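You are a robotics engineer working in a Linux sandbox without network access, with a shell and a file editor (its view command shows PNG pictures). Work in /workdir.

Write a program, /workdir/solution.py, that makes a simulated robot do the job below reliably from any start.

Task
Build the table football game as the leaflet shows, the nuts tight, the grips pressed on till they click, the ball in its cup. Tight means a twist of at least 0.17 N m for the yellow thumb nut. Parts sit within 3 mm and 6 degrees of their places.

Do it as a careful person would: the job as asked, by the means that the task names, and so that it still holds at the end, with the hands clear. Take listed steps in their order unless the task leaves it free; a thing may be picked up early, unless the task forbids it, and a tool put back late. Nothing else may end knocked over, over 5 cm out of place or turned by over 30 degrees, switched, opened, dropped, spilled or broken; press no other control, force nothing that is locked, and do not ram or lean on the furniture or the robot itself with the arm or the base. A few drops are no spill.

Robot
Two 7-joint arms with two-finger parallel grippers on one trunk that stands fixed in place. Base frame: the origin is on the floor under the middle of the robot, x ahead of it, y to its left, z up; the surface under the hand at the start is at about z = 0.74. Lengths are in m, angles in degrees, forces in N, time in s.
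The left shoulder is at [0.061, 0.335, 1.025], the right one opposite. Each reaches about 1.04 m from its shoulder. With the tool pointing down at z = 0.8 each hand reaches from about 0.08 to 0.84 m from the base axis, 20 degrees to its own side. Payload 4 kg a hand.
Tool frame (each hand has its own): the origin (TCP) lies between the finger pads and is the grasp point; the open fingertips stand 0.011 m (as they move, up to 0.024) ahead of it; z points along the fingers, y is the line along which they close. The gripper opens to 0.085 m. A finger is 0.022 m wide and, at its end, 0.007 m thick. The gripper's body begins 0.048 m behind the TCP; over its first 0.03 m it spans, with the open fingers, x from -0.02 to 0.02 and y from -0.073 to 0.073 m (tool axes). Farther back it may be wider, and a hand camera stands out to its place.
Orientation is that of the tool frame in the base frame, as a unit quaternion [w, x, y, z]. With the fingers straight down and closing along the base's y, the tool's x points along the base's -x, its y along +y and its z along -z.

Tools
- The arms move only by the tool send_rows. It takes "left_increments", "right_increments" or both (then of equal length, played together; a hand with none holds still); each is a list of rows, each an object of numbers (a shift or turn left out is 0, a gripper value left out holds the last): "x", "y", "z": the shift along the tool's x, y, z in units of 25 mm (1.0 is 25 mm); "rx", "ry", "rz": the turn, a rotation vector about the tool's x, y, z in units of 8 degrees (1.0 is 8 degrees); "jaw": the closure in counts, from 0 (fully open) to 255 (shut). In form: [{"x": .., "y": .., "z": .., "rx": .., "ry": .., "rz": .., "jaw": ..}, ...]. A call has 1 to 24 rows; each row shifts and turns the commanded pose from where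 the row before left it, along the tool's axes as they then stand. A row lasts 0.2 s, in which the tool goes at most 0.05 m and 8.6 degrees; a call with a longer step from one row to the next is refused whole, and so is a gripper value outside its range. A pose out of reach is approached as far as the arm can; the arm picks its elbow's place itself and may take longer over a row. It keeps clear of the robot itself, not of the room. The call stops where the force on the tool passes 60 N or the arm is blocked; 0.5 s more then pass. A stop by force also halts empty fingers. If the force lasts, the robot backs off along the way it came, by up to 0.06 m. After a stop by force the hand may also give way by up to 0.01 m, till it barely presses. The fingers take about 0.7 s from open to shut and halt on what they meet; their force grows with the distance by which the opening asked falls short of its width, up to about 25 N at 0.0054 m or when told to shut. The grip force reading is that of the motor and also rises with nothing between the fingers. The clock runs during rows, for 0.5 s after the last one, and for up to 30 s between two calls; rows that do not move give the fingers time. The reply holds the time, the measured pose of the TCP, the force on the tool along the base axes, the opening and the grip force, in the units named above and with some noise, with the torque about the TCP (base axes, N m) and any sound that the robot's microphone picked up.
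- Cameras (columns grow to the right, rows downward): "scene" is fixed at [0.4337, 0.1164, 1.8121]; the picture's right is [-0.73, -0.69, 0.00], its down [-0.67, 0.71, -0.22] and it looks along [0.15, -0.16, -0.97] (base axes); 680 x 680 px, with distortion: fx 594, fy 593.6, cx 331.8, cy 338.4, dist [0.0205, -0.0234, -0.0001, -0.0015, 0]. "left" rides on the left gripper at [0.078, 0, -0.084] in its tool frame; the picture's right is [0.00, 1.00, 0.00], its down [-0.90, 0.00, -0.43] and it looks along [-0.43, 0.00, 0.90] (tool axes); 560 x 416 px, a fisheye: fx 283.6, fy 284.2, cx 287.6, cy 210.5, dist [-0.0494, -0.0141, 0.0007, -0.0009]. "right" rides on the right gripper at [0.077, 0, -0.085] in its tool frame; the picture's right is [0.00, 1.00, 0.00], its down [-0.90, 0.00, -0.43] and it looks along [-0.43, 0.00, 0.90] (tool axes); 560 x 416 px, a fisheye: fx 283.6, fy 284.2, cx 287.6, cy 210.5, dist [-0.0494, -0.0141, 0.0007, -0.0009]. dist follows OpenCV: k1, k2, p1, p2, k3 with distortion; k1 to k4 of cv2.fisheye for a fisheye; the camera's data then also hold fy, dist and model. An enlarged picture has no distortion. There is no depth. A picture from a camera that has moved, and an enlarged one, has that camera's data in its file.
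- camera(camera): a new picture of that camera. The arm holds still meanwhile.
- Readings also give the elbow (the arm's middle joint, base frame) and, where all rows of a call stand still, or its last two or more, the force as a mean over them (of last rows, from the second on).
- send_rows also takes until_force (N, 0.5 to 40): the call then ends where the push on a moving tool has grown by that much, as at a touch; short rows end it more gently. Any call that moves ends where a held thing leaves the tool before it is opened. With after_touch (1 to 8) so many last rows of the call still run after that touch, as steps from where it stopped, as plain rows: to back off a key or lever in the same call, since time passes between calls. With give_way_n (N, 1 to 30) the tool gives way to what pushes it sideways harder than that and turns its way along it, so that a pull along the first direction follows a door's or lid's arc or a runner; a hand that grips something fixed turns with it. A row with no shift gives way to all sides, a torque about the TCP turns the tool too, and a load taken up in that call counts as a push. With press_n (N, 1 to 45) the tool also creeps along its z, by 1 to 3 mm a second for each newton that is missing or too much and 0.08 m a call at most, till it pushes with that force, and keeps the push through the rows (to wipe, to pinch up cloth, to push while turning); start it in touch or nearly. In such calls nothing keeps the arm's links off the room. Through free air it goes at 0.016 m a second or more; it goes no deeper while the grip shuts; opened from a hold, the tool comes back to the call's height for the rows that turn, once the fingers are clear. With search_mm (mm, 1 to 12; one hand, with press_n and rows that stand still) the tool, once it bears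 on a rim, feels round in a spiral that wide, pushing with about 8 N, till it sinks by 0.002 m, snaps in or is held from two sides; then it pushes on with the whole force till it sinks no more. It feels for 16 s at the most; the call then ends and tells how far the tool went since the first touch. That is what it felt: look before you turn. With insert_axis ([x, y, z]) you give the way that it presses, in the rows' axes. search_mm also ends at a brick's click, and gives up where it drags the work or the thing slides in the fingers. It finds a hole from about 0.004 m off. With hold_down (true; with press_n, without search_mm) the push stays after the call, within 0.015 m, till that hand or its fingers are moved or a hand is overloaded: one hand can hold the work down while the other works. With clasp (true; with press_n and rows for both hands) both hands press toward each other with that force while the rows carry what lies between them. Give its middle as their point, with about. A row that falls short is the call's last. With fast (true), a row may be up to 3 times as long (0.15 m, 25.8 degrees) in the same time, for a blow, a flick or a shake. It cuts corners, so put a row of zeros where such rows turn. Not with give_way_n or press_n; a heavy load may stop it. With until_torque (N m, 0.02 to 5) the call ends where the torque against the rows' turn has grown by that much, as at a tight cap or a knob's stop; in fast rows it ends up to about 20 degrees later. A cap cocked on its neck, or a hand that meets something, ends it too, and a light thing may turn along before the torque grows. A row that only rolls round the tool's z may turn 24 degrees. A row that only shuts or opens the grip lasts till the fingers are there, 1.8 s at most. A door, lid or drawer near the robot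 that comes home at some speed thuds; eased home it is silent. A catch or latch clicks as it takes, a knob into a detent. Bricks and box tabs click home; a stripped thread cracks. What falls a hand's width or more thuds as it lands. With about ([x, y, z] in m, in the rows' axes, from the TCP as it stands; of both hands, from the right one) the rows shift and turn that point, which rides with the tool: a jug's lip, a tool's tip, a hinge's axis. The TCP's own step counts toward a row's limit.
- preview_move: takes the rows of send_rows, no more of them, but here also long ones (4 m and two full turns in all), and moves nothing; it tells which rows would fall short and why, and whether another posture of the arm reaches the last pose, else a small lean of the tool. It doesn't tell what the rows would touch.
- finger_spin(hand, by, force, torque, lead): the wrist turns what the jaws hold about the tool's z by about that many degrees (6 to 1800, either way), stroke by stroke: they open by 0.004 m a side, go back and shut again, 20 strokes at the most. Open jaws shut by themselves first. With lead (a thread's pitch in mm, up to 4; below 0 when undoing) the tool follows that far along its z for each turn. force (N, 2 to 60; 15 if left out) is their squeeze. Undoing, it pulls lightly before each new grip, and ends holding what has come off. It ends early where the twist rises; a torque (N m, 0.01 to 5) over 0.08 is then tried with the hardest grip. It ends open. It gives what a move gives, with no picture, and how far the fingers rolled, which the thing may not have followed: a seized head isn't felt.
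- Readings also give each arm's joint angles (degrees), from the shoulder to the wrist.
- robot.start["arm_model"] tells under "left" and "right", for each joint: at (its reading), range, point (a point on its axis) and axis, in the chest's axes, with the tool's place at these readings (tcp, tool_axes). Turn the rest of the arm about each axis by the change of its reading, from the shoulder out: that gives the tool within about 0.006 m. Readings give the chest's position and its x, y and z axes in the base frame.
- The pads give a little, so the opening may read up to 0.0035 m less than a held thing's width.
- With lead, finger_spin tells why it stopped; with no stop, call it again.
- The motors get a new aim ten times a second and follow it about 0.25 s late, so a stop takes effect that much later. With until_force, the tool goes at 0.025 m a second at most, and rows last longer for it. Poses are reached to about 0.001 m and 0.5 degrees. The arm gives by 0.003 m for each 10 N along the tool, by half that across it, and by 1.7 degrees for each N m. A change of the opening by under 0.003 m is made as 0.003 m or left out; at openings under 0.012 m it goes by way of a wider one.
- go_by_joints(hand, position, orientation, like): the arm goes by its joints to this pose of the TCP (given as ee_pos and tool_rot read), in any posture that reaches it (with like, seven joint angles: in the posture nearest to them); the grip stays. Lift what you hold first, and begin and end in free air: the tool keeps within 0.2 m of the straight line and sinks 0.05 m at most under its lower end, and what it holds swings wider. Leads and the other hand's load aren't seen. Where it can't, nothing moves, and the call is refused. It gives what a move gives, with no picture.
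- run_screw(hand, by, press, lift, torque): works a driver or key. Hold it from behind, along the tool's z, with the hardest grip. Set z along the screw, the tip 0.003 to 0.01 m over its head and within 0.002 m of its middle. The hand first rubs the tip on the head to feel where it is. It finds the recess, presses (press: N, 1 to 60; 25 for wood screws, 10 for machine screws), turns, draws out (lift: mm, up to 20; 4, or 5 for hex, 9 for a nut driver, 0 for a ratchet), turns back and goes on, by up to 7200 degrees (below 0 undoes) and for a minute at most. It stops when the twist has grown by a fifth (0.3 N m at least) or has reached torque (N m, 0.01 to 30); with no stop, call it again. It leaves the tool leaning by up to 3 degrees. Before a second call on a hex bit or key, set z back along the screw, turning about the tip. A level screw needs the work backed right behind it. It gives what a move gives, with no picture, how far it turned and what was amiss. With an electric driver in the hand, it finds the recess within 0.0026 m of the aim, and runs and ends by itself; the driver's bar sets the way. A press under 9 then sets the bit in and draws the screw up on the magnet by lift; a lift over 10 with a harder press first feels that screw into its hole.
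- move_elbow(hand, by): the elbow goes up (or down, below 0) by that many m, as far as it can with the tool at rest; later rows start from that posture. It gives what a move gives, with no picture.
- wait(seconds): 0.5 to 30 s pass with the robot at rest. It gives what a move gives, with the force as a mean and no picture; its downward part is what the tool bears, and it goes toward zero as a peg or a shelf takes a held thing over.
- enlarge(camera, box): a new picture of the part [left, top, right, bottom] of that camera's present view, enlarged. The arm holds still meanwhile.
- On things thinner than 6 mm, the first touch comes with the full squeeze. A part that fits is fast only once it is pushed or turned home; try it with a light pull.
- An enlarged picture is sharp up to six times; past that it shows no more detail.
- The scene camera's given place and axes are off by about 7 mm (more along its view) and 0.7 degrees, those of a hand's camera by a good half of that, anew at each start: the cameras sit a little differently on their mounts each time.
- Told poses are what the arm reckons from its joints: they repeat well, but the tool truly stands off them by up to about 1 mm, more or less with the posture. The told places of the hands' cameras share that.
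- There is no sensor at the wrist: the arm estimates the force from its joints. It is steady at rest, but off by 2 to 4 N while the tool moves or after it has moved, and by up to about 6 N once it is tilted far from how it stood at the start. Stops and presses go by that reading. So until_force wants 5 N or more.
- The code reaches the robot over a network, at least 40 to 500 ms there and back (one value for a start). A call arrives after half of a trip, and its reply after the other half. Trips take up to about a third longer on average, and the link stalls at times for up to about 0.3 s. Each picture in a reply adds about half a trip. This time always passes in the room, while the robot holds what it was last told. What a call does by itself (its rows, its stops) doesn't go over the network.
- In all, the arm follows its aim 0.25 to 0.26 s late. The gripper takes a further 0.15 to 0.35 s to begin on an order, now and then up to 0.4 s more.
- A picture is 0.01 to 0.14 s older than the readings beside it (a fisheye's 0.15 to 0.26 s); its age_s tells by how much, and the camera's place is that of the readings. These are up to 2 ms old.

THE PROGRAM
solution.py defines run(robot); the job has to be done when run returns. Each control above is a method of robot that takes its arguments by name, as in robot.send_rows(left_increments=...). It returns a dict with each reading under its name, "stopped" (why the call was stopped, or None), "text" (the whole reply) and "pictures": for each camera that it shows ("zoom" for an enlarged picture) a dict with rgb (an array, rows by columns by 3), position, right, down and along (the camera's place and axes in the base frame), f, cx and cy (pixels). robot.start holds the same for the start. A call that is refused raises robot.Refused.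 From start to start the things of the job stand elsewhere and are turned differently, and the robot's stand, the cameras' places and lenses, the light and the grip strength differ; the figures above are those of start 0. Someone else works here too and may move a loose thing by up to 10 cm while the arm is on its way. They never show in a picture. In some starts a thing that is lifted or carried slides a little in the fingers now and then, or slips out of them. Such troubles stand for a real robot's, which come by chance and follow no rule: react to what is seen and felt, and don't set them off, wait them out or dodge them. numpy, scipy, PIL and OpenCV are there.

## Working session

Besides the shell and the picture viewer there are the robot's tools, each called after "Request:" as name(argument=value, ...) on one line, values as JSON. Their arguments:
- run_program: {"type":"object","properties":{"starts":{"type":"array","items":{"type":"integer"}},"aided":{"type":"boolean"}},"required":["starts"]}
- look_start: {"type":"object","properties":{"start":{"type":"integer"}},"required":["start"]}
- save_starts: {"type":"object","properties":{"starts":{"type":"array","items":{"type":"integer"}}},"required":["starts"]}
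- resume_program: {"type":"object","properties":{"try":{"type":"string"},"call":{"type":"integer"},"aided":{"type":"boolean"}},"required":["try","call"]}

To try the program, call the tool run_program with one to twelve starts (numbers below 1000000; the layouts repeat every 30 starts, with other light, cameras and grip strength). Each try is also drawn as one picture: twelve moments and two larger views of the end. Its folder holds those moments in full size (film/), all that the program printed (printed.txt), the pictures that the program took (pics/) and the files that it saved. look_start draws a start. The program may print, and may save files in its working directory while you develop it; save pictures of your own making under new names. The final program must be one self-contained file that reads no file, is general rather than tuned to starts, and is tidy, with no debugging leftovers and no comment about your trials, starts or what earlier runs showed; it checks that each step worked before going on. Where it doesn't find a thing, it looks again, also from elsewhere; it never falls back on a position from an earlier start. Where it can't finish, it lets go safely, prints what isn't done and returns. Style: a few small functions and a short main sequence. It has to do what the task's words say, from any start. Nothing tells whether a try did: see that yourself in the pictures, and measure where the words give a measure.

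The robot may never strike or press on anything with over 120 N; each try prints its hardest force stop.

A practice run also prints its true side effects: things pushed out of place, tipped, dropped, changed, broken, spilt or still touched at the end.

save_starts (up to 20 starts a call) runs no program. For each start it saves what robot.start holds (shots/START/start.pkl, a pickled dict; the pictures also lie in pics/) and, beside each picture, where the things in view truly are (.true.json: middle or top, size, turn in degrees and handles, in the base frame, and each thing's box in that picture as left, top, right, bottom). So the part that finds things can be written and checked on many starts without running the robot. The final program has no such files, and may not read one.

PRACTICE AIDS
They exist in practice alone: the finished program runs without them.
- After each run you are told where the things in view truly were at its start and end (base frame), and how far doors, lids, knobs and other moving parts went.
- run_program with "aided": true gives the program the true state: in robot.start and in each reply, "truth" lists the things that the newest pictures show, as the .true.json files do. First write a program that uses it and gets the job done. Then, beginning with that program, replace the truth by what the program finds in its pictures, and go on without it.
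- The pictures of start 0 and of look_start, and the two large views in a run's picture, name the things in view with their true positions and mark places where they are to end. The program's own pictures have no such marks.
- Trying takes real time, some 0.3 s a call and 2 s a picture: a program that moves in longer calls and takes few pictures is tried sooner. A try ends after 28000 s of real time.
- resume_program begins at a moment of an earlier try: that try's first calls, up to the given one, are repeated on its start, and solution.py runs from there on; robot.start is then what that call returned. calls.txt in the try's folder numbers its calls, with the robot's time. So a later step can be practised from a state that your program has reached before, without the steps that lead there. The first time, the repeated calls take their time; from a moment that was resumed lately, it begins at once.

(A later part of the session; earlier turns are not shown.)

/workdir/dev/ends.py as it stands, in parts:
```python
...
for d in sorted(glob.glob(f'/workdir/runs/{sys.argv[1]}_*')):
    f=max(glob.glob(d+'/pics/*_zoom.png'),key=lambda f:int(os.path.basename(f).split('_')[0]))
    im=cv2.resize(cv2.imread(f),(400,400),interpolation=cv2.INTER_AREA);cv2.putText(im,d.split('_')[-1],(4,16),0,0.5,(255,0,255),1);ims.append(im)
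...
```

```bash
cd /workdir/dev && cat e_shop.py
```

```text
# ---------------------------------------------------------------- the work table

WIDE = [90, 0, 470, 380]
LOW, HIGH = np.array([0.28, -0.76]), np.array([1.06, 0.88])
SIZE = tuple(np.ceil((HIGH - LOW) / CELL).astype(int))
CLEAR, UNDER = TABLE + 0.115, TABLE + 0.04


class Shop:
    """The arms, the parts and what is known of where they are."""

    def __init__(self, robot):
        self.robot = robot
        self.arms = {side: Arm(robot, side) for side in ("left", "right")}
        self.parts = kit()
        self.cabinet, self.rack = Part("cabinet", cabinet_shape()), Part("rack", rack_shape())
        self.top, self.backdrop, self.retries = None, None, 0
        self.stock()

    def stock(self):
        """The rack's shape takes in what is still in it."""
        inside = [part for part in self.parts if part.berth is not None]
        self.rack.shape = rack_shape() + [solid for part in inside for solid in placed(part.shape, part.berth)]

    def loose(self):
        return [part for part in self.parts if part.seat is None and part.berth is None]

    def solids(self, *but):
        return [solid for part in [self.cabinet, self.rack] + self.loose() if part not in but for solid in part.solids()]

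    def heights(self, *but):
        return np.maximum(footprint(self.solids(*but), LOW, SIZE), self.backdrop)

    def use(self, side):
        """The arm on that side, with the other one out of its way."""
        for arm in self.arms.values():
            if arm.side != side:
                park(arm)
        return self.arms[side]

    def variation(self):
        """Between -1 and 1, and different after each mishap, so that a new look is taken from elsewhere."""
        return wrap(0.76 * self.retries, 2.0)


def cells(points):
    return tuple(np.clip(np.round((np.asarray(points)[..., :2] - LOW) / CELL).astype(int), 0, np.array(SIZE) - 1).T)


def overhead(arm, pose):
    """The pose raised till hand and load clear everything, and drawn in till the arm reaches it."""
    lowest = apply(pose, hand_points(0))[:, 2].min()
    if arm.load:
        lowest = min(lowest, corners_of(placed(arm.load.shape, pose @ arm.held))[:, 2].min())
    raised = shift(z=max(0, CLEAR - lowest + (steepness(pose) / 2500 if arm.load else 0.05))) @ pose
    options = (shift(*part * (arm.shoulder - pose[:3, 3])[:2]) @ raised for part in np.arange(0, 0.4, 0.01))
    return next((option for option in options if arm.posture(option, 16, 2) is not None), raised)


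def travel(arm, target):
    """Go to a pose; unless it is close by, over the top of everything."""
    distance, angle = gap(arm.aim, target)
    over = [overhead(arm, pose) for pose in (arm.aim, target) if distance > 0.012 or angle > 8]
    if over and arm.load is None and abs(arm.joints[2] + 20) > 25 and arm.posture(over[1], 0, 0) is not None:
        arm.move(over[0])
        over = [] if arm.swing(over[1]) else over[1:]
    arm.move(*over, target)
    distance, angle = gap(arm.pose, target)
    show(arm, "SHORT", distance > 0.005 or angle > 2.5)
    if distance > 0.015 or angle > 6:
        arm.barred.append(target)
        raise Trouble(f"the {arm.side} hand doesn't get there")


def park(arm):
    rest = downward([0.38, 0.55 * arm.sign, 1.02])
    if gap(arm.pose, rest)[0] > 0.02:
        travel(arm, rest)


def spread(arm):
    """Rise clear of everything and open the fingers, so that they hide little."""
    if arm.opening < 0.08:
        arm.move(overhead(arm, arm.aim))
        arm.jaws(85)


def sidestep(arm, count=1):
    """Move the camera a little, which also takes it out of a glare."""
    way = turn(z=70 * (1 - count))[:3, :3] @ (arm.aim[:3, 1] * [1, 1, 0])
    travel(arm, overhead(arm, shift(*0.07 * way * np.sign(way @ (arm.shoulder - arm.aim[:3, 3]))) @ arm.aim))


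def framing(arm, solids, margin):
    """The square of the hand camera's fisheye picture that holds these solids."""
    points = apply(inv(arm.pose @ arm.camera @ arm.mount), corners_of(solids))
    across = np.linalg.norm(points[:, :2], axis=1, keepdims=True) + 1e-9
    angle = np.arctan2(across, points[:, 2:])
    pixels = points[:, :2] / across * angle * (1 + arm.lens["dist"][0] * angle ** 2) * arm.lens["f"]
    pixels = np.clip(pixels + [arm.lens["cx"], arm.lens["cy"]], WIDE[:2], WIDE[2:])
    size = int(np.clip(np.ptp(pixels, axis=0).max() + 2 * margin, 130, 380))
    left, top = np.clip((pixels.min(0) + pixels.max(0) - size) // 2, WIDE[:2], np.subtract(WIDE[2:], size)).astype(int).tolist()
    return [left, top, left + size, top + size]


def look(arm, at=None, margin=25):
    """A view from the hand's camera: one enlarged on some solids, or a wide one in which the load counts as hidden."""
    picture = arm.robot.enlarge(camera=arm.side, box=framing(arm, at, margin) if at else WIDE)["pictures"]["zoom"]
    arm.pose = camera_pose(picture) @ inv(arm.camera)
    load = masked(placed(arm.load.shape, arm.held)) if arm.load and not at else []
    return View(picture, arm.balance, arm.mount, placed(hand_shape(1000 * arm.opening) + load, arm.pose))


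# ---------------------------------------------------------------- surveying and searching

NEEDED, SURE = {"goal": 0.25, "grip": 0.25, "ball": 0.2}, 0.4


def locate(shop, part, plan, anyhow=False):
    """The quality and pose of the best match for the part where nothing else is known to be.

    It is sought standing on the table or, with anyhow, lying in any way on anything.
    """
    around, anyhow = shop.solids(part), anyhow and part.seats
    table = (shop.top * (shop.backdrop < TABLE + 0.05))[cells(plan.grid)].T * (plan.grid[..., 0] < (1.04 if anyhow else 0.96))
    tops = {TABLE: table * (grown(footprint(around, plan.low, plan.size), 0.004) == 0)}
    if anyhow:
        near = grown(footprint(shop.cabinet.solids() + shop.rack.solids(), plan.low, plan.size), 0.02) > 0
        tops.update({TABLE + height: near for height in ((0.012, 0.046, 0.062) if part.kind == "ball" else (0.012, 0.062, 0.076))})
    guesses = [guess for lie in (part.lies + part.hangs if anyhow else part.lies[:1]) for height, allowed in tops.items()
               if allowed.any() for guess in plan.matches(part, lie, height, allowed, 2 if anyhow else 3)]
    results = settle(part, plan.views, guesses, around)
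    tilted = rummage(part, plan.views, results, around) if anyhow and part.kind != "ball" else [(0.0, None)]
    log("locate", part.name, *results[:3], "tilted", *tilted[:2])
    quality, pose = results[0] if results[0][0] > 0.85 * tilted[0][0] else tilted[0]
    return quality, pose if quality > NEEDED.get(part.kind, 0.15) else None


def scan(shop, side):
    """Views of this arm's half of the table."""
    arm, views = shop.use(side), []
    spread(arm)
    for x, y, lean in ((0.5, 0.47 + 0.05 * arm.sign, 0), (0.7, 0.42, -20), (0.7, 0.15, -20), (0.5, 0.12, 0)):
        travel(arm, overhead(arm, downward([x, y * arm.sign + 0.06 * shop.variation(), 1.0], 15 * shop.variation(), lean)))
        views.append(look(arm))
    return views


def calibrate(shop, arm, views, spot):
    """Find how the camera sits on its mount, from views of the cabinet with the hand turned."""
    views, pose, mount = list(views), shop.cabinet.pose, arm.mount
    for aside, yaw in ((0, 120), (0, 30), (0, -60), (0.12, -120)):
        travel(arm, overhead(arm, downward(np.add(spot, [0, aside * arm.sign, 0]), yaw * arm.sign)))
        views.append(look(arm))
    for search in (0.012, 0.004):
        pose, share, change = fit(views, shop.cabinet.shape, pose, FLAT, shop.solids(shop.cabinet), search, [5, 5, 5, 0.5, 0.5, 0.5])
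        mount = mount @ change
    log("calibrate", arm.side, share, pose, mount)
    if share > 0.85 * arm.fitness:
        shop.cabinet.pose, arm.mount, arm.fitness = pose, mount, share


def map_table(shop, plan):
    """Find the table's top and the things on it, and heights to keep over for what stands at its back."""
    bare = cv2.morphologyEx((plan.layer("table", TABLE) > 0.6).astype(np.uint8), cv2.MORPH_OPEN, np.ones((7, 7)))
    patches = cv2.findContours(bare, cv2.RETR_EXTERNAL, cv2.CHAIN_APPROX_SIMPLE)[0]
    outline = np.vstack([patch for patch in patches if cv2.contourArea(patch) > 0.08 * max(map(cv2.contourArea, patches))])
    shop.top = cv2.fillConvexPoly(np.zeros_like(bare), np.round(cv2.boxPoints(cv2.minAreaRect(outline))).astype(np.int32), 1)
    for part in [shop.rack] + sorted(shop.loose(), key=lambda part: ["bar", "goal", "rail", "grip", "nut"].index(part.kind)):
        part.pose = locate(shop, part, plan)[1]
    strange = (1 - bare) * shop.top * (plan.grid[..., 0] > 0.82) * (grown(shop.heights(), 0.02) == 0)
    strange = cv2.morphologyEx(strange, cv2.MORPH_OPEN, np.ones((15, 15)))
    shop.backdrop = strange * (TABLE + 0.02 + 1.5 * clearance(strange))


def survey(shop):
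    """Tune both hands' cameras to the light and to their mounts, and map the table."""
    shop.top, shop.backdrop, views = np.ones(SIZE, np.uint8), np.zeros(SIZE, np.float32), []
    for side in ("right", "left"):
        arm = shop.arms[side]
        arm.balance = np.ones(3)
        own = scan(shop, side)
        arm.balance = table_colour(own[1])
        for view in own:
            view.rgb /= arm.balance / arm.balance.mean()
        if shop.cabinet.pose is None:
            shop.cabinet.pose = locate(shop, shop.cabinet, Plan(own, (0.4, -0.3), (0.96, 0.4)))[1]
        need(shop.cabinet)
        calibrate(shop, arm, own, [0.6, 0.03, 0.95])
        views += own
    map_table(shop, Plan(views, LOW, HIGH))
    need(shop.rack, *shop.loose())


def study(shop, part, near):
    """Look at a place from three sides; gives the quality and pose of the best match for the part there."""
    point, reach = np.clip(near[:2, 3], [0.42, -0.64], [0.95, 0.72]), 0.11 + radius(part.shape)
    arm, views = shop.use("left" if point[1] > 0 else "right"), []
    bearing = np.degrees(np.arctan2(*(point - arm.shoulder[:2])[::-1]))
    square = placed([("hidden", np.array([[x, y, 0] for x in (-reach, reach) for y in (-reach, reach)]))], shift(*point, TABLE + 0.03))
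    spread(arm)
    for yaw in np.array([-100, 0, 100]) + 25 * shop.variation():
        poses = [shift(*point, TABLE) @ turn(z=bearing) @ turn(y=-lean) @ downward([0, 0, 0.17 + 0.3 * reach], yaw) @ shift(x=0.04)
                 for lean in range(0, 50, 8)]
        travel(arm, overhead(arm, next((pose for pose in poses if arm.posture(pose) is not None), poses[0])))
        views.append(look(arm, square, 0))
    return locate(shop, part, Plan(views, point - reach, point + reach, shop.solids()), anyhow=True)


def need(*things):
    for thing in things:
        if thing.pose is None:
            raise Trouble(f"the {thing.name} isn't found")


def review(shop):
    """Look over the table again, and search for what isn't where it should be: near there, or else anywhere."""
    views, things = scan(shop, "left") + scan(shop, "right"), [shop.cabinet, shop.rack] + shop.loose()
    for thing in things:
        quality = thing.pose is not None and settle(thing, views, [thing.pose], shop.solids(thing), turns=1)[0][0]
        log("review", thing.name, quality)
        if quality < 0.25:
            thing.lose()
    for thing in (thing for thing in things if thing.pose is None):
        finds = [(0.0, None) if thing.last is None else study(shop, thing, thing.last)]
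        if finds[0][0] < SURE and (guess := locate(shop, thing, Plan(views, LOW, HIGH, shop.solids()), anyhow=True)[1]) is not None:
            finds.append(study(shop, thing, guess))
        thing.pose = max(finds, key=lambda find: find[0])[1]


# ---------------------------------------------------------------- choosing grasps and places

class Room:
    """Rates poses of an arm by reach and by the room left round the fingers, which may reach under the rods."""

    def __init__(self, arm, shop, solids, care=1.0, back=0.09):
        low = [solid for solid in solids if solid[1][:, 2].min() < UNDER]
        maps = [np.maximum(np.maximum(footprint(some, LOW, SIZE), shop.backdrop), TABLE) for some in (low, solids)]
        self.layers = [(np.dstack([grown(heights, by) for heights in maps]), care * cost)
                       for by, cost in ((0, np.inf), (0.002, 6), (0.006, 2), (0.012, 0.5))]
        self.arm, self.back = arm, back

    def cost(self, tool, opening, steepest=STEEPEST):
        if steepness(tool) > steepest:
            return np.inf
        points = apply(tool, hand_points(opening))
        under = cells(points) + ((points[:, 2] > UNDER) * 1,)
        cost = next((cost for layer, cost in self.layers if (layer[under] > points[:, 2]).any()), 0) + steepness(tool) / 30
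        for pose, bend, margin in ((tool, 22, 8), (tool @ shift(z=-self.back), 10, 4), (shift(z=0.06) @ tool, 10, 4)):
            barred = any(np.less(gap(pose, other), (0.03, 20)).all() for other in self.arm.barred)
            if cost == np.inf or barred or (joints := self.arm.posture(pose, bend, margin)) is None:
                return np.inf
            cost += ((joints[6] / 150) ** 4 + (joints[5] / 110) ** 12 + (15 / joints[3]) ** 2) / 3
        return cost


def wide(grasp):
    """The opening with which a grasp is begun where there is room."""
    return 85 if grasp.width > 60 else grasp.width + 14


def entering(room, tool, grasp):
    """The cost of beginning a grasp and the opening for it, which is narrow only if it has to be."""
    cost = room.cost(tool, wide(grasp))
    return (cost, wide(grasp)) if cost < np.inf else (8 + room.cost(tool, grasp.width + 7), grasp.width + 7)


class Stop:
    """Poses in which a part may be left, each with an effort, and the best of them for each grasp; it is taken from the first."""

    def __init__(self, part, poses, rate):
        poses = [(effort, pose @ twist) for effort, pose in poses for twist in part.twists] or [(np.inf, np.eye(4))]
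        table = np.array([[effort + rate(pose @ grasp.tool, grasp) for grasp in part.grasps] for effort, pose in poses])
        self.costs, self.poses = table.min(0), [poses[index][1] for index in table.argmin(0)]
        self.taking = table[:len(part.twists)].min(0)

    def to(self, other):
        return (self.taking + other.costs).min()


def spots(shop, part, arm):
    """Places on the bare table within reach and out of the cabinet's way, the best first.

    Good ones are roomy, near and, for small things that could bounce off the table, well back from its edge.
    """
    inside, bare = clearance(shop.top), clearance(shop.heights(part) == 0)
    room = np.minimum(np.minimum(bare, inside + 0.012), np.minimum(clearance(1 - reserved(shop)) + 0.012, 0.04))
    room[(inside < 0.014) | (reserved(shop) > 0)] = 0
    grid = np.moveaxis(np.indices(SIZE), 0, -1) * CELL + LOW
    near = (np.linalg.norm(grid - arm.shoulder[:2], axis=2) < 0.67) * (grid[..., 1] * arm.sign > -0.05) * (np.abs(grid[..., 1]) < 0.6)
    merit = 0.2 * np.minimum(inside, 0.13) * (part.kind != "rail") - 0.04 * np.linalg.norm(grid - part.pose[:2, 3], axis=2)
    lying, found = np.degrees(np.arctan2(part.pose[1, 0], part.pose[0, 0])), []
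    for yaw in np.arange(0, 180, 15) if part.kind == "rail" else lying + np.arange(0, 360, 45):
        around = cv2.erode(room, stamp(placed(part.shape, part.lies[0]), yaw))
        turned = abs(wrap(yaw - lying, 180 if part.kind == "rail" else 360))
        score = np.where(near & (around > 0.012), around + merit - 2e-5 * turned, -np.inf)
        cell = np.unravel_index(score.argmax(), SIZE)
        if np.isfinite(score[cell]):
            found.append((score[cell], shift(*grid[cell], TABLE) @ turn(z=yaw)))
    return [spot for _, spot in sorted(found, key=lambda spot: -spot[0])][:8]


def table_stops(shop, part, arm, lies):
    room, places = Room(arm, shop, shop.solids(part)), spots(shop, part, arm)
    ways = [(0, np.eye(4))] + [(7, drop) for drop in part.drops]
    return [Stop(part, [(effort + 0.1 * rank, spot @ way @ lie) for effort, way in ways],
                 lambda tool, grasp: room.cost(tool, wide(grasp)))
            for lie in lies for rank, spot in enumerate(places)]


def route(shop, part, ends):
    """The first leg of the easiest way to one of the stops that ends(arm) gives, with rests on the table if need be.

    Gives the arm, the grasp, the part's poses at both ends of the leg and whether that is all of the way, or None.
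    """
    for arm in sorted(shop.arms.values(), key=lambda arm: arm.side != part.side):
        room, goals = Room(arm, shop, shop.solids(part)), ends(arm)
        start = Stop(part, [(0, part.pose)],
                     lambda tool, grasp: entering(room, tool, grasp)[0] + 2 * max(0, part.tried.count(grasp) - 1))
        for lies in ((), part.lies[:1], part.lies) if start.costs.min() < np.inf else ():
            stops = goals + (table_stops(shop, part, arm, lies) if lies else [])
            onward = [0 if stop in goals else np.inf for stop in stops]
            for _ in range(3):
                onward = [min([own] + [5 + stop.to(other) + rest for other, rest in zip(stops, onward)])
                          for stop, own in zip(stops, onward)]
            ways = [(start.to(stop) + rest, stop) for stop, rest in zip(stops, onward)]
            cost, stop = min(ways, key=lambda way: way[0], default=(np.inf, None))
            if cost < np.inf:
                best = (start.costs + stop.costs).argmin()
                log("route", part.name, arm.side, cost, part.grasps[best].width, start.poses[best] @ part.grasps[best].tool, stop.poses[best] @ part.grasps[best].tool, stop in goals)
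                return arm, part.grasps[best], start.poses[best], stop.poses[best], stop in goals
    return None


# ---------------------------------------------------------------- picking and putting

def inspect(shop, arm, part):
    """Look closely at where the part lies, again from elsewhere while it is in doubt."""
    views, circular = [], part.kind == "ball" or part.kind == "nut" and abs(part.pose[2, 2]) > 0.95
    for needed in (0.4, 0.25, 0.8 * NEEDED.get(part.kind, 0.15)):
        if views:
            sidestep(arm, len(views))
        views.append(look(arm, part.solids()))
        results = settle(part, views, [part.pose], shop.solids(part), ROUND if circular else FLAT, 0.005, 1 if circular else None)
        quality, pose = results[0]
        log("inspect", part.name, quality, results[1][0], pose, gap(part.pose, pose) if pose is not None else None)
        if quality > needed:
            part.pose = pose
            return
    if shop.rack.pose is not None and gap(shop.rack.pose, part.pose)[0] < 0.12:
        shop.rack.lose()
    part.lose()
    raise Trouble(f"the {part.name} isn't where it was")


def sight_load(arm):
    """How well the load is seen in the fingers and how it has moved there; it is taken to have slid only if that is plain."""
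    shape = placed(arm.load.shape, arm.held)
    view = look(arm, placed(shape, arm.pose), 35)
    seen = arm.pose @ shift(*np.median(arm.skews, 0))
    poses = [fit([view], shape, seen, freedom, search=0.005)[0] for freedom in ([2, 0.5] + [0.01] * 4, [4, 0.5, 3, 0.01, 4, 0.01])]
    shifted, slid = ((view.agreement(placed(shape, pose)), inv(seen) @ pose) for pose in poses)
    log("hold", arm.load.name, view.agreement(placed(shape, seen)), shifted[0], slid[0], shifted[1][:3, 3] * 1000, slid[1][:3, 3] * 1000, rotvec(slid[1])[1], true_hold(arm), np.median(arm.skews, 0) * 1000)
    sunk, tipped = abs(slid[1][2, 3]), abs(rotvec(slid[1])[1])
    plain = slid[0] > shifted[0] + 0.1 + (sunk / 0.02) ** 2 and (sunk > 0.0018 or tipped > 2.5)
    return slid if plain else shifted


def inspect_hold(arm, fresh=False, limit=5):
    """Allow for where the load sits in the fingers, up to so many mm and degrees.

    An offset that fresh grasps keep showing is the camera's own skew.
    """
    if arm.load.kind == "ball":
        return
    quality, change = sight_load(arm)
    if quality < 0.35:
        sidestep(arm)
        quality, change = sight_load(arm)
    distance, angle = gap(np.eye(4), change)
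    if fresh and angle < 0.5:
        skew = np.median(arm.skews, 0)
        arm.skews.append(skew + change[:3, 3])
        change = shift(*skew - np.median(arm.skews, 0)) @ change
    if quality > 0.3:
        arm.held = change @ arm.held
    if quality <= 0.3 or 1000 * distance > limit or angle > limit:
        raise Trouble(f"the {arm.load.name} has slid in the fingers")


def grab(arm, part, grasp):
    """Go down over the part and shut the fingers on it."""
    tool = part.pose @ grasp.tool @ shift(z=-0.004 * (part.kind == "ball"))
    travel(arm, tool @ shift(z=-0.09))
    part.lose()
    arm.check(arm.move(tool, until_force=8), f"no way down to the {part.name}")
    arm.trim(tool)
    if np.linalg.norm(arm.force) > 13:
        raise Trouble(f"the fingers bear on something by the {part.name}")
    if part.kind == "ball":
        arm.jaws(23)
        arm.move(arm.aim @ shift(z=0.008), step=0.001, until_force=5)
        show(arm, "rim")
    arm.jaws(0)
    log("grasp", part.name, arm.opening, grasp.width)
    if not -4.5 < 1000 * arm.opening - grasp.width < 2:
        raise Trouble(f"the fingers missed the {part.name}")
    held, centred = inv(arm.pose) @ part.last, inv(grasp.tool)
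    arm.load, arm.held, arm.source = part, shift(held[0, 3] - centred[0, 3], 0, held[2, 3] - centred[2, 3]) @ centred, part.last


def pick(shop, arm, part, grasp, planned):
    """Lift the part; tells False, and leaves it, if from close by or by its width it turns out to lie otherwise."""
    shop.use(arm.side).jaws(entering(Room(arm, shop, shop.solids(part)), planned @ grasp.tool, grasp)[1])
    travel(arm, planned @ grasp.tool @ shift(z=-0.09))
    part.pose = planned
    inspect(shop, arm, part)
    if gap(planned, part.pose)[1] > 20:
        return False
    grab(arm, part, grasp)
    if part.kind == "rail" and abs(narrower := grasp.width - 1000 * arm.opening) > 1:
        release(arm)
        part.pose = mm(z=narrower / 2) @ arm.source @ turn(x=90)
        return False
    arm.check(arm.move(shift(z=0.06) @ arm.aim, until_force=15), f"the {part.name} isn't lifted")
    return True


def release(arm, by=9):
    """Open the fingers by so many mm and draw them back."""
    part, arm.load = arm.load, None
    part.last = arm.pose @ arm.held
    arm.jaws(1000 * arm.opening + (4 if part.kind == "ball" else by))
    arm.move(arm.aim @ shift(z=-0.06))


def touch_down(arm, pose):
    """Lower the load to a pose, keeping the hand off the table; gives how far above that it came to bear on something."""
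    tool = pose @ inv(arm.held)
    spare = apply(tool, hand_points(round(1000 * arm.opening) + 14))[:, 2].min() - TABLE
    travel(arm, shift(z=0.06) @ tool)
    arm.move(shift(z=-min(0.006, spare - 0.0005)) @ tool, until_force=6)
    show(arm, "set down")
    return arm.pose[2, 3] - tool[2, 3]


def set_down(shop, arm, pose):
    """Leave the load on the table, and look for it there if it had to fall a little."""
    part, short = arm.load, touch_down(arm, pose)
    if short > 0.012:
        raise Trouble(f"something is in the way of the {part.name}")
    release(arm, 14)
    falls = short > 0.004 or corners_of(placed(part.shape, pose))[:, 2].min() > TABLE + 0.002
    part.pose = study(shop, part, pose)[1] if falls else pose
    need(part)


def lying_on(shop, area):
    """The loose parts that lie on these cells of the table, the tallest first."""
    parts = [part for part in shop.loose() if part.pose is not None and corners_of(part.solids())[:, 2].min() < TABLE + 0.005
             and (area * footprint(part.solids(), LOW, SIZE)).any()]
    return sorted(parts, key=lambda part: -corners_of(part.solids())[:, 2].max())


def aside(shop, part):
    return lambda arm: table_stops(shop, part, arm, part.lies[:1])


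def over(shop, part, above):
    """The cells where other things reach higher than the part's foot: those clear above it, or the rest."""
    foot, top = np.percentile(corners_of(part.solids())[:, 2], [0, 100])
    solids = [(colour, corners) for colour, corners in shop.solids(part)
              if corners[:, 2].max() > foot + 0.003 and (corners[:, 2].min() > top) == above]
    return footprint(solids, LOW, SIZE) > 0


def way_out(shop, part):
    """The shift along the ground that brings the part most into the open and into reach, or None."""
    walls, own = over(shop, part, False) | (shop.top == 0), np.argwhere(footprint(part.solids(), LOW, SIZE))
    room = np.minimum(clearance(~(walls | over(shop, part, True))), 0.045)

    def rate(way):
        under = cells(LOW + own * CELL + way[:2])
        far = min(np.linalg.norm((part.pose[:3, 3] + way - arm.shoulder)[:2]) for arm in shop.arms.values())
        return walls[under].sum(), room[under].min() - 0.1 * np.linalg.norm(way) - 0.5 * max(0, far - 0.68)

    (touching, score), best = rate(np.zeros(3)), None
    for spin in spins(15):
        for way in np.arange(0.008, 0.1, 0.004)[:, None] * spin[:3, 0]:
            hits, value = rate(way)
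            if hits > touching:
                break
            if value > score + 0.001:
                score, best = value, way
    return best


def slide_out(shop, part):
    """Press on a part that the fingers can't get round and slide it into the open; tells whether there was a way."""
    corners, way = corners_of(part.solids()), way_out(shop, part)
    if way is None or corners[:, 2].min() > TABLE + 0.016:
        return False
    tops = [np.r_[solid.mean(0)[:2], solid[:, 2].max()] for _, solid in part.solids()]
    middle = max(tops, key=lambda top: top[2] - 0.5 * np.linalg.norm((top - corners.mean(0))[:2])) - 0.003 * way / np.linalg.norm(way)
    reach = 0.014 * part.pose[:3, 0] * [1, 1, 0] * (part.kind not in ("nut", "ball"))
    options, bearing = [], np.degrees(np.arctan2(way[1], way[0]))
    for arm in shop.arms.values():
        room = Room(arm, shop, shop.solids(part))
        for aside, aslant, lean, yaw in product((0, -1, 1), range(0, 360, 45), (0, 15, 25, 35, 48), range(0, 360, 90)):
            tool = turn(z=bearing + aslant) @ turn(y=lean) @ downward([0, 0, 0], yaw)
            tips = apply(tool, corners_of(hand_shape(0)[:2]))
            tool = shift(*middle + aside * reach - tips[tips[:, 2] < tips[:, 2].min() + 0.0003].mean(0)) @ tool
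            options.append((room.cost(tool, 0) + room.cost(shift(*way) @ tool, 0) + 3 * abs(aside) + aslant / 1e4, arm, tool))
    cost, arm, tool = min(options, key=lambda option: option[0])
    log("slide", part.name, way * 1000, cost, arm.side, tool)
    if cost == np.inf:
        return False
    shop.use(arm.side).jaws(0)
    travel(arm, tool @ shift(z=-0.07))
    part.lose()
    arm.move(tool @ shift(z=0.004), until_force=5)
    show(arm, "pressed")
    arm.push(-0.002 * UP)
    show(arm, "pressed")
    arm.move(shift(*way) @ arm.aim, step=0.004, until_force=25)
    show(arm, "slid")
    arm.move(arm.aim @ shift(z=-0.07))
    part.pose = study(shop, part, shift(*way) @ part.last)[1]
    log("slid to", part.last, part.pose)
    need(part)
    return True


def unblock(shop, part):
    """Make room for the fingers: put a neighbour aside, or slide it or the part away; tells whether there was a way."""
    others = [other for other in lying_on(shop, grown(footprint(part.solids(), LOW, SIZE), 0.03)) if other is not part]
    for other in others:
        if route(shop, other, aside(shop, other)):
            set_down(shop, *fetch(shop, other, aside(shop, other)))
            return True
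    return any(slide_out(shop, thing) for thing in [part] + others)


def fetch(shop, part, ends):
    """Take the part in a grasp that suits one of the ends; gives the arm and the pose that it is bound for."""
    for _ in range(8):
        covered = (over(shop, part, True) * footprint(part.solids(), LOW, SIZE)).any()
        leg = None if covered else route(shop, part, ends)
        if leg is None and not unblock(shop, part):
            break
        if leg is not None:
            arm, grasp, start, end, last = leg
            part.tried.append(grasp)
            if pick(shop, arm, part, grasp, start):
                inspect_hold(arm, fresh=True, limit=5 if last else 12)
                if last:
                    return arm, end
                set_down(shop, arm, end)
    part.lose()
    raise Trouble(f"no way is found to move the {part.name}")
```

```bash
cd /workdir/dev && cat d_find.py; cat b_vision.py
```

```text
# ---------------------------------------------------------------- finding things

CELL = 0.002


def footprint(solids, low, size):
    """The height of the solids over each cell of a grid."""
    heights = np.zeros(size, np.float32)
    for _, corners in sorted(solids, key=lambda solid: solid[1][:, 2].max()):
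        cells = np.round((corners[:, :2] - low)[:, ::-1] / CELL * 8).astype(np.int32)
        cv2.fillConvexPoly(heights, cv2.convexHull(cells), corners[:, 2].max(), shift=3)
    return heights


def radius(solids):
    return np.linalg.norm(corners_of(solids)[:, :2], axis=1).max()


def stamp(solids, yaw):
    """The cells that the solids cover when turned, round their origin."""
    half = int(radius(solids) / CELL) + 5
    return (footprint(placed(solids, shift(z=1) @ turn(z=yaw)), -half * CELL, (2 * half + 1,) * 2) > 0).astype(np.uint8)


def grown(grid, by):
    return cv2.dilate(grid, cv2.getStructuringElement(cv2.MORPH_ELLIPSE, (2 * round(by / CELL) + 1,) * 2))


def clearance(free):
    """How far each cell is from the nearest that isn't free."""
    return cv2.distanceTransform(np.uint8(free), cv2.DIST_L2, 3) * CELL


class Plan:
    """What several views show of a rectangle of the table, as seen from straight above."""

    def __init__(self, views, low, high, known=()):
        self.views, self.low, self.known = views, np.array(low, float), known
        self.grid = np.stack(np.meshgrid(*(np.arange(a, b, CELL) for a, b in zip(low, high)), indexing="ij"), -1)
        self.size = self.grid.shape[:2]
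        self.layers = {}

    def layer(self, colour, height):
        """How much each cell is of this colour at this height, where nothing known hides it; steep views count most."""
        if (colour, height) not in self.layers:
            points = np.dstack([self.grid, np.full(self.size, height)])
            higher = [("hidden", np.maximum(corners, [-9, -9, height])) for _, corners in self.known if corners[:, 2].max() > height]
            total, weights = 0.0, 1e-9
            for view in self.views:
                mask = cv2.erode((view.draw(higher) == 0).astype(np.float32), None, iterations=3)
                pixels, rays = view.project(points), view.pose[:3, 3] - points
                seen = sample(mask, pixels) * ((pixels > 0) & (pixels < len(mask) - 1)).all(-1)
                weight = seen * (rays[..., 2] / np.linalg.norm(rays, axis=2)) ** 10
                total, weights = total + weight * tint(sample(view.rgb, pixels), colour), weights + weight
            self.layers[colour, height] = (total / weights).astype(np.float32)
        return self.layers[colour, height]

    def matches(self, part, lie, height, allowed, count):
        """The likeliest poses of a part that lies so on a top of this height, by how its colours fit from above."""
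        shape = placed(part.shape, lie)
        colours = {colour for colour, _ in shape} - {"hidden", "wood", "white", "bright"} or {"bright"}
        yaws = np.arange(0, 360, np.clip(0.3 / radius(shape), 2, 15))
        scores = np.zeros((len(yaws),) + self.size, np.float32)
        for colour in colours:
            solids = [solid for solid in shape if solid[0] == colour]
            level = np.median([0.8 * corners[:, 2].max() + 0.2 * corners[:, 2].min() for _, corners in solids])
            layer = self.layer(colour, round(height + level, 3))
            for score, yaw in zip(scores, yaws):
                inside = stamp(solids, yaw)
                ring = grown(inside, 0.006) - inside
                score += cv2.filter2D(layer, -1, inside / inside.sum() - ring / ring.sum()) / len(colours)
        best, poses = scores.max(0) * allowed, []
        while len(poses) < count and best.max() > 0.15:
            cell = np.unravel_index(best.argmax(), self.size)
            poses.append(shift(*self.grid[cell], height) @ turn(z=yaws[scores[:, cell[0], cell[1]].argmax()]) @ lie)
            hull = [("hidden", corners_of(placed(part.shape, poses[-1])))]
            best[grown(footprint(hull, self.low, self.size), 0.008) > 0] = 0
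        return poses


def likeness(views, solids, around):
    """How well the views agree with the solids: their colour inside the outline, another just outside.

    It counts for less where most of them is hidden by known things, or can't be told from those.
    """
    inside, outside, whole = [[0.0]], [[0.0]], 1
    for view in views:
        labels, alone = view.draw(list(solids) + list(around)), view.draw(solids)
        own = np.where(alone == labels, labels, 0) * (view.draw(around) != labels)
        rim = cv2.dilate(own, None, iterations=4) * (alone == 0) * (labels != COLOURS.index("hidden"))
        whole += np.count_nonzero(alone * (alone != COLOURS.index("hidden")))
        for number in set(np.unique(own)) - {0, COLOURS.index("hidden")}:
            inside.append(tint(view.rgb[own == number], COLOURS[number]))
            outside.append(tint(view.rgb[(rim == number) & (labels != number)], COLOURS[number]))
    inside, outside = np.concatenate(inside), np.concatenate(outside)
    return (inside.mean() - outside.mean()) * min(1, 2 * len(inside) / whole) ** 2


FLAT, ROUND, LOOSE = [6, 6, 0.01, 0.01, 0.01, 8], [6, 6, 0.01, 0.01, 0.01, 0.01], [6, 6, 8, 12, 12, 8]


def settle(part, views, guesses, around, freedom=FLAT, search=0.008, turns=None):
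    """Fit the part at each guess, also turned where it might be mistaken; gives qualities and poses, the best first."""
    results, turns = [(0.0, None)], turns or {"goal": 4, "rack": 4, "grip": 2, "nut": 2}.get(part.kind, 1)
    for guess in guesses:
        corners = corners_of(placed(part.shape, guess))
        middle = shift(*(corners.min(0) + corners.max(0)) / 2)
        own = inv(middle) @ guess
        for spin in spins(360 // turns):
            pose, share, _ = fit(views, placed(part.shape, own), middle @ spin, freedom, around, search)
            results.append((share * likeness(views, placed(part.shape, pose @ own), around), pose @ own))
    return sorted(results, key=lambda result: -result[0])


def on_face(pose):
    """The pose rolled about its x axis till a face of a square bar is down."""
    return pose @ turn(x=-wrap(np.degrees(np.arctan2(pose[2, 1], pose[2, 2])), 90))


def rummage(part, views, results, around):
    """Improve on these fits with the part free to lean, again and again from near the best so far or rolled over."""
    dice, lever = np.random.default_rng(0), min(0.4, 0.012 / radius(part.shape))
    centre = shift(*corners_of(part.shape).mean(0))
    results = settle(part, views, [pose for _, pose in results[:10] if pose is not None], around, LOOSE, turns=1)
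    for count in range(7):
        changes = [nudge(dice.normal(0, [0.004] * 3 + [0.4, lever, lever])) for _ in range(6)]
        tries = zip(results[:1] * 7, spins(45, "x")[1:]) if count == 3 else zip(results[:3] * 2, changes)
        guesses = [pose @ centre @ change @ inv(centre) for (_, pose), change in tries if pose is not None]
        results = sorted(results + settle(part, views, guesses, around, LOOSE, turns=1), key=lambda result: -result[0])
    if part.kind == "rail":
        return settle(part, views, [on_face(pose) for _, pose in results[:2] if pose is not None], around)
    return results


# ---------------------------------------------------------------- pictures and model fitting

COLOURS = ["table", "red", "blue", "green", "yellow", "dark", "white", "wood", "brown", "hidden", "bright"]


def tint(rgb, colour):
    """How much each pixel is of this colour: about 1 if it is, about 0 on the table."""
    r, g, b = np.moveaxis(rgb, -1, 0)
    total = r + g + b + 0.12
    if colour == "red":
        return np.clip(3.0 * (r - g - np.maximum(g - b, 0)) / total, 0, 1)
    if colour == "blue":
        return np.clip(4.5 * (b - np.maximum(r, g)) / total, 0, 1)
    if colour == "green":
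        return np.clip(5.0 * (g - np.maximum(r, b)) / total, 0, 1)
    if colour == "yellow":
        return np.clip(4.0 * (np.minimum(r, g) - b) / total, 0, 1)
    if colour == "wood":
        return np.clip(7.0 * (np.minimum(r, 1.2 * g) - b) / total, 0, 1)
    if colour == "brown":
        return np.clip(8.0 * (r - b) / total, 0, 1) * np.clip(3.0 * (0.95 - g), 0, 1)
    if colour == "table":
        return np.clip(2.0 - 60.0 * (rgb.max(-1) - rgb.min(-1)) / total, 0, 1) * (total > 1.3)
    if colour == "bright":
        return np.clip(2.5 * (rgb.mean(-1) - 0.75), 0, 1.2) * tint(rgb, "white")
    if colour == "white":
        return np.clip(1.5 - 4.0 * (rgb.max(-1) - rgb.min(-1)) / total, 0, 1) * np.clip(total - 0.5, 0, 1)
    return np.clip(0.9 - 1.1 * rgb.max(-1) + np.clip(5.0 * (b - r) / total, -0.3, 0.4), 0, 1)


class View:
    """An enlarged picture, in units of the table's colour, with its camera's pose."""

    def __init__(self, picture, balance, mount, blind=()):
        self.rgb = (picture["rgb"] / balance).astype(np.float32)
        self.focal, self.centre = picture["f"], np.array([picture["cx"], picture["cy"]])
        self.pose = camera_pose(picture) @ mount
        self.blind = list(blind)
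        self.rgb /= np.percentile(self.rgb.mean(2)[self.draw([]) == 0], 80)

    def project(self, points):
        local = apply(inv(self.pose), points)
        return local[..., :2] / np.maximum(local[..., 2:], 0.01) * self.focal + self.centre

    def draw(self, solids):
        """A picture of colour numbers, higher solids over lower ones."""
        labels = np.zeros(self.rgb.shape[:2], np.uint8)
        for colour, corners in sorted(list(solids) + self.blind, key=lambda solid: solid[1][:, 2].max()):
            hull = cv2.convexHull(np.clip(self.project(corners) * 8, -1e5, 1e5).astype(np.int32))
            cv2.fillConvexPoly(labels, hull, COLOURS.index(colour), shift=3)
        return labels

    def outline(self, solids, around=()):
        """Points on the visible colour borders of the solids, their normals in the picture and colours."""
        labels = self.draw(list(solids) + list(around))
        points, normals, colours = [], [], []
        for colour, corners in solids:
            pixels = self.project(corners)
            ring = cv2.convexHull(pixels.astype(np.float32), returnPoints=False)[:, 0]
            sides = pixels[np.roll(ring, -1)] - pixels[ring]
            lengths = np.linalg.norm(sides, axis=1) + 1e-9
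            ends = np.cumsum(lengths)
            along = np.arange(min(2, ends[-1] / 2), ends[-1], max(4, ends[-1] / 600))
            side = np.searchsorted(ends, along)
            part = (1 - (ends[side] - along) / lengths[side])[:, None]
            points.append(corners[ring[side]] * (1 - part) + corners[np.roll(ring, -1)[side]] * part)
            normals.append(sides[side, ::-1] * [1, -1] / lengths[side, None])
            colours.append(np.full(len(side), COLOURS.index(colour)))
        points, normals, colours = map(np.concatenate, (points, normals, colours))
        pixels = self.project(points)
        inner, outer, further = (sample(labels, pixels + normals * reach, cv2.INTER_NEAREST)
                                 for reach in (-1.0, 2.0, 4.0))
        hidden = COLOURS.index("hidden")
        keep = (inner == colours) & (outer != colours) & (colours != hidden) & (further != hidden)
        keep &= ((pixels > 4) & (pixels < np.array(labels.shape[::-1]) - 5)).all(1)
        return points[keep], normals[keep], colours[keep]

    def edges(self, points, normals, colours, reach):
        """How far along its normal the picture has each border, and whether it has one."""
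        steps = np.arange(-reach - 3, reach + 4)
        strips = sample(self.rgb, self.project(points)[:, None] + normals[:, None] * steps[:, None])
        match = np.zeros(strips.shape[:2])
        for number in np.unique(colours):
            match[colours == number] = tint(strips[colours == number], COLOURS[number])
        drop = np.maximum(match[:, :-4], match[:, 1:-3]) - np.minimum(match[:, 3:-1], match[:, 4:])
        places = steps[2:-2]
        best = np.argmax(drop * (1 - 0.3 * np.abs(places) / (reach + 1)), 1)
        slope = np.linalg.norm(strips[:, 3:-1] - strips[:, 1:-3], axis=2)
        weight = slope ** 3 * (np.abs(places - places[best, None]) <= 2) * (drop > 0.5 * drop.max(1)[:, None]) + 1e-12
        return weight @ places / weight.sum(1), drop[np.arange(len(best)), best] > 0.25

    def agreement(self, solids, around=()):
        """The share of the solids' outline that lies on an edge of the picture."""
        points, normals, colours = self.outline(solids, around)
        if len(points) == 0:
            return 0.0
        reach = 0.0006 * self.focal / np.median(apply(inv(self.pose), points)[:, 2])
        miss, found = self.edges(points, normals, colours, int(2 * reach) + 2)
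        return np.mean(found / (1 + (miss / reach) ** 4))


def table_colour(view):
    """The commonest hue among the brighter pixels that look at the table."""
    places = np.mgrid[0.46:0.86:0.005, -0.6:0.75:0.005, TABLE:1:1].reshape(3, -1).T
    pixels = view.project(places)
    colours = sample(view.rgb, pixels[((pixels > 0) & (pixels < len(view.rgb) - 1)).all(1)]) + 1e-3
    colours = colours[(colours[:, 1] > np.percentile(colours[:, 1], 40)) & (colours.max(1) < 0.99 * view.rgb.max())]
    hues = colours / colours[:, 1:2]
    hue = np.median(hues, 0)
    for reach in (0.15, 0.08, 0.04):
        hue = hues[np.linalg.norm(hues - hue, axis=1) < reach].mean(0)
    return hue


def camera_pose(picture):
    pose = shift(*picture["position"])
    pose[:3, :3] = Rotation.from_matrix(np.c_[picture["right"], picture["down"], picture["along"]]).as_matrix()
    return pose


def sample(image, pixels, mode=cv2.INTER_LINEAR):
    grid = pixels.reshape(len(pixels), -1, 2).astype(np.float32)
    values = cv2.remap(image, grid, None, mode, borderMode=cv2.BORDER_REPLICATE)
    return values.reshape(pixels.shape[:-1] + image.shape[2:])


def placed(solids, pose):
    return [(colour, apply(pose, corners)) for colour, corners in solids]


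def corners_of(solids):
    return np.vstack([corners for _, corners in solids])


def masked(solids):
    return [("hidden", corners) for _, corners in solids]


def nudge(change):
    return shift(*change[:3]) @ turn(*np.degrees(change[3:6]))


def fit(views, solids, guess, freedom, around=(), search=0.006, mount_freedom=None):
    """The pose near the guess at which the solids' outline lies on the pictures' edges.

    freedom says how far the pose may stray along and about its own axes (mm, degrees). Gives the
    pose, the share of the outline that was found, and the shift of the camera if that is let free.
    """
    units = np.repeat([1e-3, np.pi / 180], 3)
    stiffness = 1 / (np.r_[freedom, mount_freedom or [1e-6] * 6] * np.tile(units, 2)) ** 2
    change, told, share = np.zeros(12), [view.pose for view in views], 0.0
    for stage in (1, 0.7, 0.4, 0.2, 0.1, 0.1):
        pose = guess @ nudge(change)
        slopes, misses, reaches, total = [], [], [], 0
        for view, camera in zip(views, told):
            view.pose = camera @ nudge(change[6:])
            points, normals, colours = view.outline(placed(solids, pose), around)
            total += len(points)
            if len(points) == 0:
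                continue
            seen = apply(inv(view.pose), points)
            reach = int(np.clip(stage * search * view.focal / np.median(seen[:, 2]), 3, 60))
            miss, found = view.edges(points, normals, colours, reach)
            pull = np.c_[normals, -(normals * seen[:, :2]).sum(1) / seen[:, 2]] * view.focal / seen[:, 2:]
            own = pull @ (inv(pose) @ view.pose)[:3, :3].T
            slope = np.c_[own, np.cross(apply(inv(pose), points), own), -pull, -np.cross(seen, pull)]
            slopes.append(slope[found]), misses.append(miss[found]), reaches.append(np.full(found.sum(), reach))
        if sum(map(len, misses)) < 8:
            return guess, 0.0, np.eye(4)
        slope, miss, reach = map(np.concatenate, (slopes, misses, reaches))
        step = np.zeros(12)
        for softness in (1.0, 0.6, 0.4, 0.3, 0.3):
            weight = 0.4 / (1 + ((miss - slope @ step) / (softness * reach)) ** 2) ** 2
            step = np.linalg.solve(slope.T * weight @ slope + np.diag(stiffness),
                                   slope.T * weight @ miss - stiffness * change)
        change += step
        share = np.sum(np.abs(miss - slope @ step) < 0.6 * reach) / total
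    return guess @ nudge(change), share, nudge(change[6:])
```

```bash
cd /workdir/dev && sed -n '1,/^def free_seats/p' f_steps.py; ls ../runs/043_start216/pics | head -5; ls ../runs/043_start216/pics | tr '\n' ' ' | sed 's/_zoom.png//g; s/[0-9]*_zoom.json//g' | cut -c1-1500; echo; ls ../runs/043_start217/pics | tr '\n' ' ' | sed 's/_zoom.png//g; s/[0-9]*_zoom.json//g' | cut -c1-2500; cat ../runs/043_start216/pics/$(ls ../runs/043_start216/pics | grep json | tail -1)
```

```text
# ---------------------------------------------------------------- making room

def work_place(shop):
    """Where both hands reach all of the cabinet from straight above."""
    edge = LOW[0] + CELL * shop.top[:, cells([0.5, -0.06])[1]].argmax()
    yaw = heading(shop.cabinet.pose)
    return shift(max(0.51, edge + 0.078), -0.058, TABLE) @ turn(z=yaw + wrap(90 - yaw, 180))


def drag_path(start, end):
    """Poses of the cabinet on its way; it turns only once it has left its neighbours."""
    spin = wrap(heading(end) - heading(start))
    return [shift(*start[:3, 3] * (1 - part) + end[:3, 3] * part) @ turn(z=heading(start) + spin * max(0, part - 0.15) / 0.85)
            for part in np.linspace(0, 1, 14)]


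def reserved(shop):
    """The cells that the cabinet, its rods and the fingers round it will need."""
    end = work_place(shop)
    solids = [solid for pose in drag_path(shop.cabinet.pose, end) for solid in placed(shop.cabinet.shape, pose)]
    solids += placed([box("hidden", (-125, 125), (-200, 200), (0, 1)), box("hidden", (-190, 190), (-110, 110), (0, 1))], end)
    return grown((footprint(solids, LOW, SIZE) > 0).astype(np.uint8), 0.016)


def clear_way(shop):
    """Put aside what lies where the cabinet will go; tells whether there was anything."""
    parts = lying_on(shop, reserved(shop))
    for part in parts:
        set_down(shop, *fetch(shop, part, aside(shop, part)))
    return bool(parts)


def overview(shop, arm, yaw):
    """A view of all of the cabinet, with the hand turned about so."""
    poses = [overhead(arm, downward([*shop.cabinet.pose[:2, 3], TABLE + 0.18], part * yaw) @ shift(x=-0.05)) for part in (1, 0.8, 0)]
    travel(arm, next((pose for pose in poses if arm.posture(pose, 10, 4) is not None), poses[-1]))
    return look(arm)


def sight_cabinet(shop, views):
    cabinet, bare = shop.cabinet, cabinet_shape()
    log_before = cabinet.pose
    for search in (0.012, 0.003):
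        around = shop.solids(cabinet) + cabinet.solids()[len(bare):]
        cabinet.pose, share, _ = fit(views, bare, cabinet.pose, FLAT, around, search)
    log("cabinet", share, cabinet.pose, (inv(log_before) @ cabinet.pose)[:3, 3] * 1000, rotvec(inv(log_before) @ cabinet.pose)[2])
    if share < 0.45:
        cabinet.lose()
        raise Trouble("the cabinet isn't where it was")


def drag(shop):
    """Pull the cabinet to the work place by the wall that leads the way."""
    cabinet = shop.cabinet
    path = drag_path(cabinet.pose, work_place(shop))
    way = (path[-1] - path[0])[:2, 3] / gap(path[0], path[-1])[0]
    grasps = pinches([(x, y, 52) for x in (-65, 65) for y in (-86, 86)], 12, 14, leans=(0,))
    grasps += pinches([(x, y, 52) for x in (-146, 146) for y in (-52, 52)], 12, 14, 90, leans=(0,))
    options = []
    for arm in shop.arms.values():
        room = Room(arm, shop, shop.solids(cabinet))
        for grasp in grasps:
            levers = [(pose @ grasp.tool - pose)[:2, 3] for pose in path]
            astray = np.mean([np.linalg.norm(lever / np.linalg.norm(lever) - way) for lever in levers])
            options.append((sum(room.cost(pose @ grasp.tool, 30) for pose in path[::6]) / 3 + 3 * astray, arm, grasp))
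    cost, arm, grasp = min(options, key=lambda option: option[0])
    log("drag", cost, arm.side, grasp.tool, path[0], path[-1])
    if cost == np.inf:
        raise Trouble("the cabinet is out of reach")
    shop.use(arm.side).jaws(28)
    travel(arm, cabinet.pose @ grasp.tool @ shift(z=-0.09))
    sight_cabinet(shop, [look(arm)])
    cabinet.lose()
    arm.check(arm.move(cabinet.last @ grasp.tool, until_force=8), "no way down to the cabinet's wall")
    arm.jaws(0)
    if not 0.008 < arm.opening < 0.016:
        raise Trouble("the fingers missed the cabinet's wall")
    arm.move(*[pose @ grasp.tool for pose in path], step=0.008, until_force=30)
    cabinet.last = arm.pose @ inv(grasp.tool)
    arm.jaws(28)
    arm.move(arm.aim @ shift(z=-0.06))
    cabinet.pose = study(shop, cabinet, cabinet.last)[1]
    need(cabinet)


def make_room(shop):
    """Bring the cabinet to the work place, unless it is there, and fit the cameras to it anew."""
    drags = 0
    for near, square in ((0.02, 8), (0.01, 4), (0.012, 5)):
        distance, angle = gap(shop.cabinet.pose, work_place(shop))
        if distance < near and angle < square:
            break
        for _ in range(3):
            if clear_way(shop):
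                review(shop)
                need(shop.cabinet)
        drag(shop)
        drags += 1
    for side in shop.arms if drags else ():
        calibrate(shop, shop.use(side), [], shop.cabinet.pose[:3, 3] + 0.17 * UP)


# ---------------------------------------------------------------- mounting

def free_seats(shop, part):
000_left.json
000_left.png
000_right.json
000_right.png
000_scene.json
000_left.json 000_left.png 000_right.json 000_right.png 000_scene.json 000_scene.png  008  011  013  016  019  024  027  029  039  041  044  046  049  054  057  059  067  073  082  089  098  100  106  116  124  134  136  143  153  156  158  160  165  168  170  172  175  188  190  192  198  202  204  206  212  216  218  221  226  231  234  236  237  244  245  247  251  257  259  261  262  278  279  281  286  292  295  297  298  306  307  309  312  318  321  323  324  330  331  333  336  341  345  347  348  354  355  357  360  367  370  372  373  380  381  383  387  393  396  398  399  401  419  420  422  433  435  437  439  442  444  446  448  450  454  457  460  464  467  473  475  477  487  492  494  496  499  501  503  505  507  509  511  516  518  520  524  526  528  539  541  543  545  548  550  552  554  556  558  560  565  567  569  578  580  582  584  587  589  591  593  596  598  600  604  606  608  615  617  619  629  631  633  635  638  640  642  644  647  649  651  655  657  659  666  669  671  673  676  678  680  682  684  686  688  693  695  697  703  705  707 

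000_left.json 000_left.png 000_right.json 000_right.png 000_scene.json 000_scene.png  008  010  013  016  019  024  027  029  036  039  041  044  047  052  055  057  065  071  085  093  1000  1002  1005  1007  1009  1014  1019  1029  1031  1034  1039  1044  1054  1056  1058  105  1063  1068  1079  1081  1083  1088  1093  1103  1105  1107  1112  1114  111  1126  1128  1130  1132  1135  1137  1139  1141  1144  1148  1150  1153  1155  1166  1168  1170  1172  1177  1179  1181  1183  1186  1188  1191  1196  1198  120  126  136  149  152  154  156  161  164  166  168  170  175  177  181  183  185  191  197  204  210  220  222  224  228  231  233  235  238  241  252  254  256  262  266  268  270  276  280  282  284  289  295  298  300  301  308  309  312  317  322  324  326  327  335  336  340  344  349  352  354  355  361  362  364  367  374  377  379  380  388  389  391  397  399  401  403  409  411  413  415  417  419  421  428  434  437  439  440  446  447  449  453  460  463  465  466  473  474  476  479  482  489  491  493  494  500  501  503  506  511  516  523  525  527  529  532  534  536  538  542  544  546  551  556  567  569  571  576  578  583  595  597  599  604  606  612  623  625  627  633  635  646  648  650  652  655  657  659  661  664  666  669  674  676  681  697  699  701  703  708  710  712  714  717  719  721  726  728  734  749  751  753  755  758  760  762  764  767  770  772  777  779  784  795  797  799  805  810  821  823  825  830  835  847  849  851  856  861  872  874  878  882  887  898  900  902  908  913  923  925  929  933  938  950  952  954  959  964  974  976  978  985  987  989  991  996  998 
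{"position": [0.3638, -0.002, 1.0131], "right": [-0.9989, 0.0456, 0.0013], "down": [0.0417, 0.9025, 0.4288], "along": [0.0184, 0.4284, -0.9034], "f": 323.5, "cx": 446.3, "cy": 472.8, "age_s": 0.23}
```

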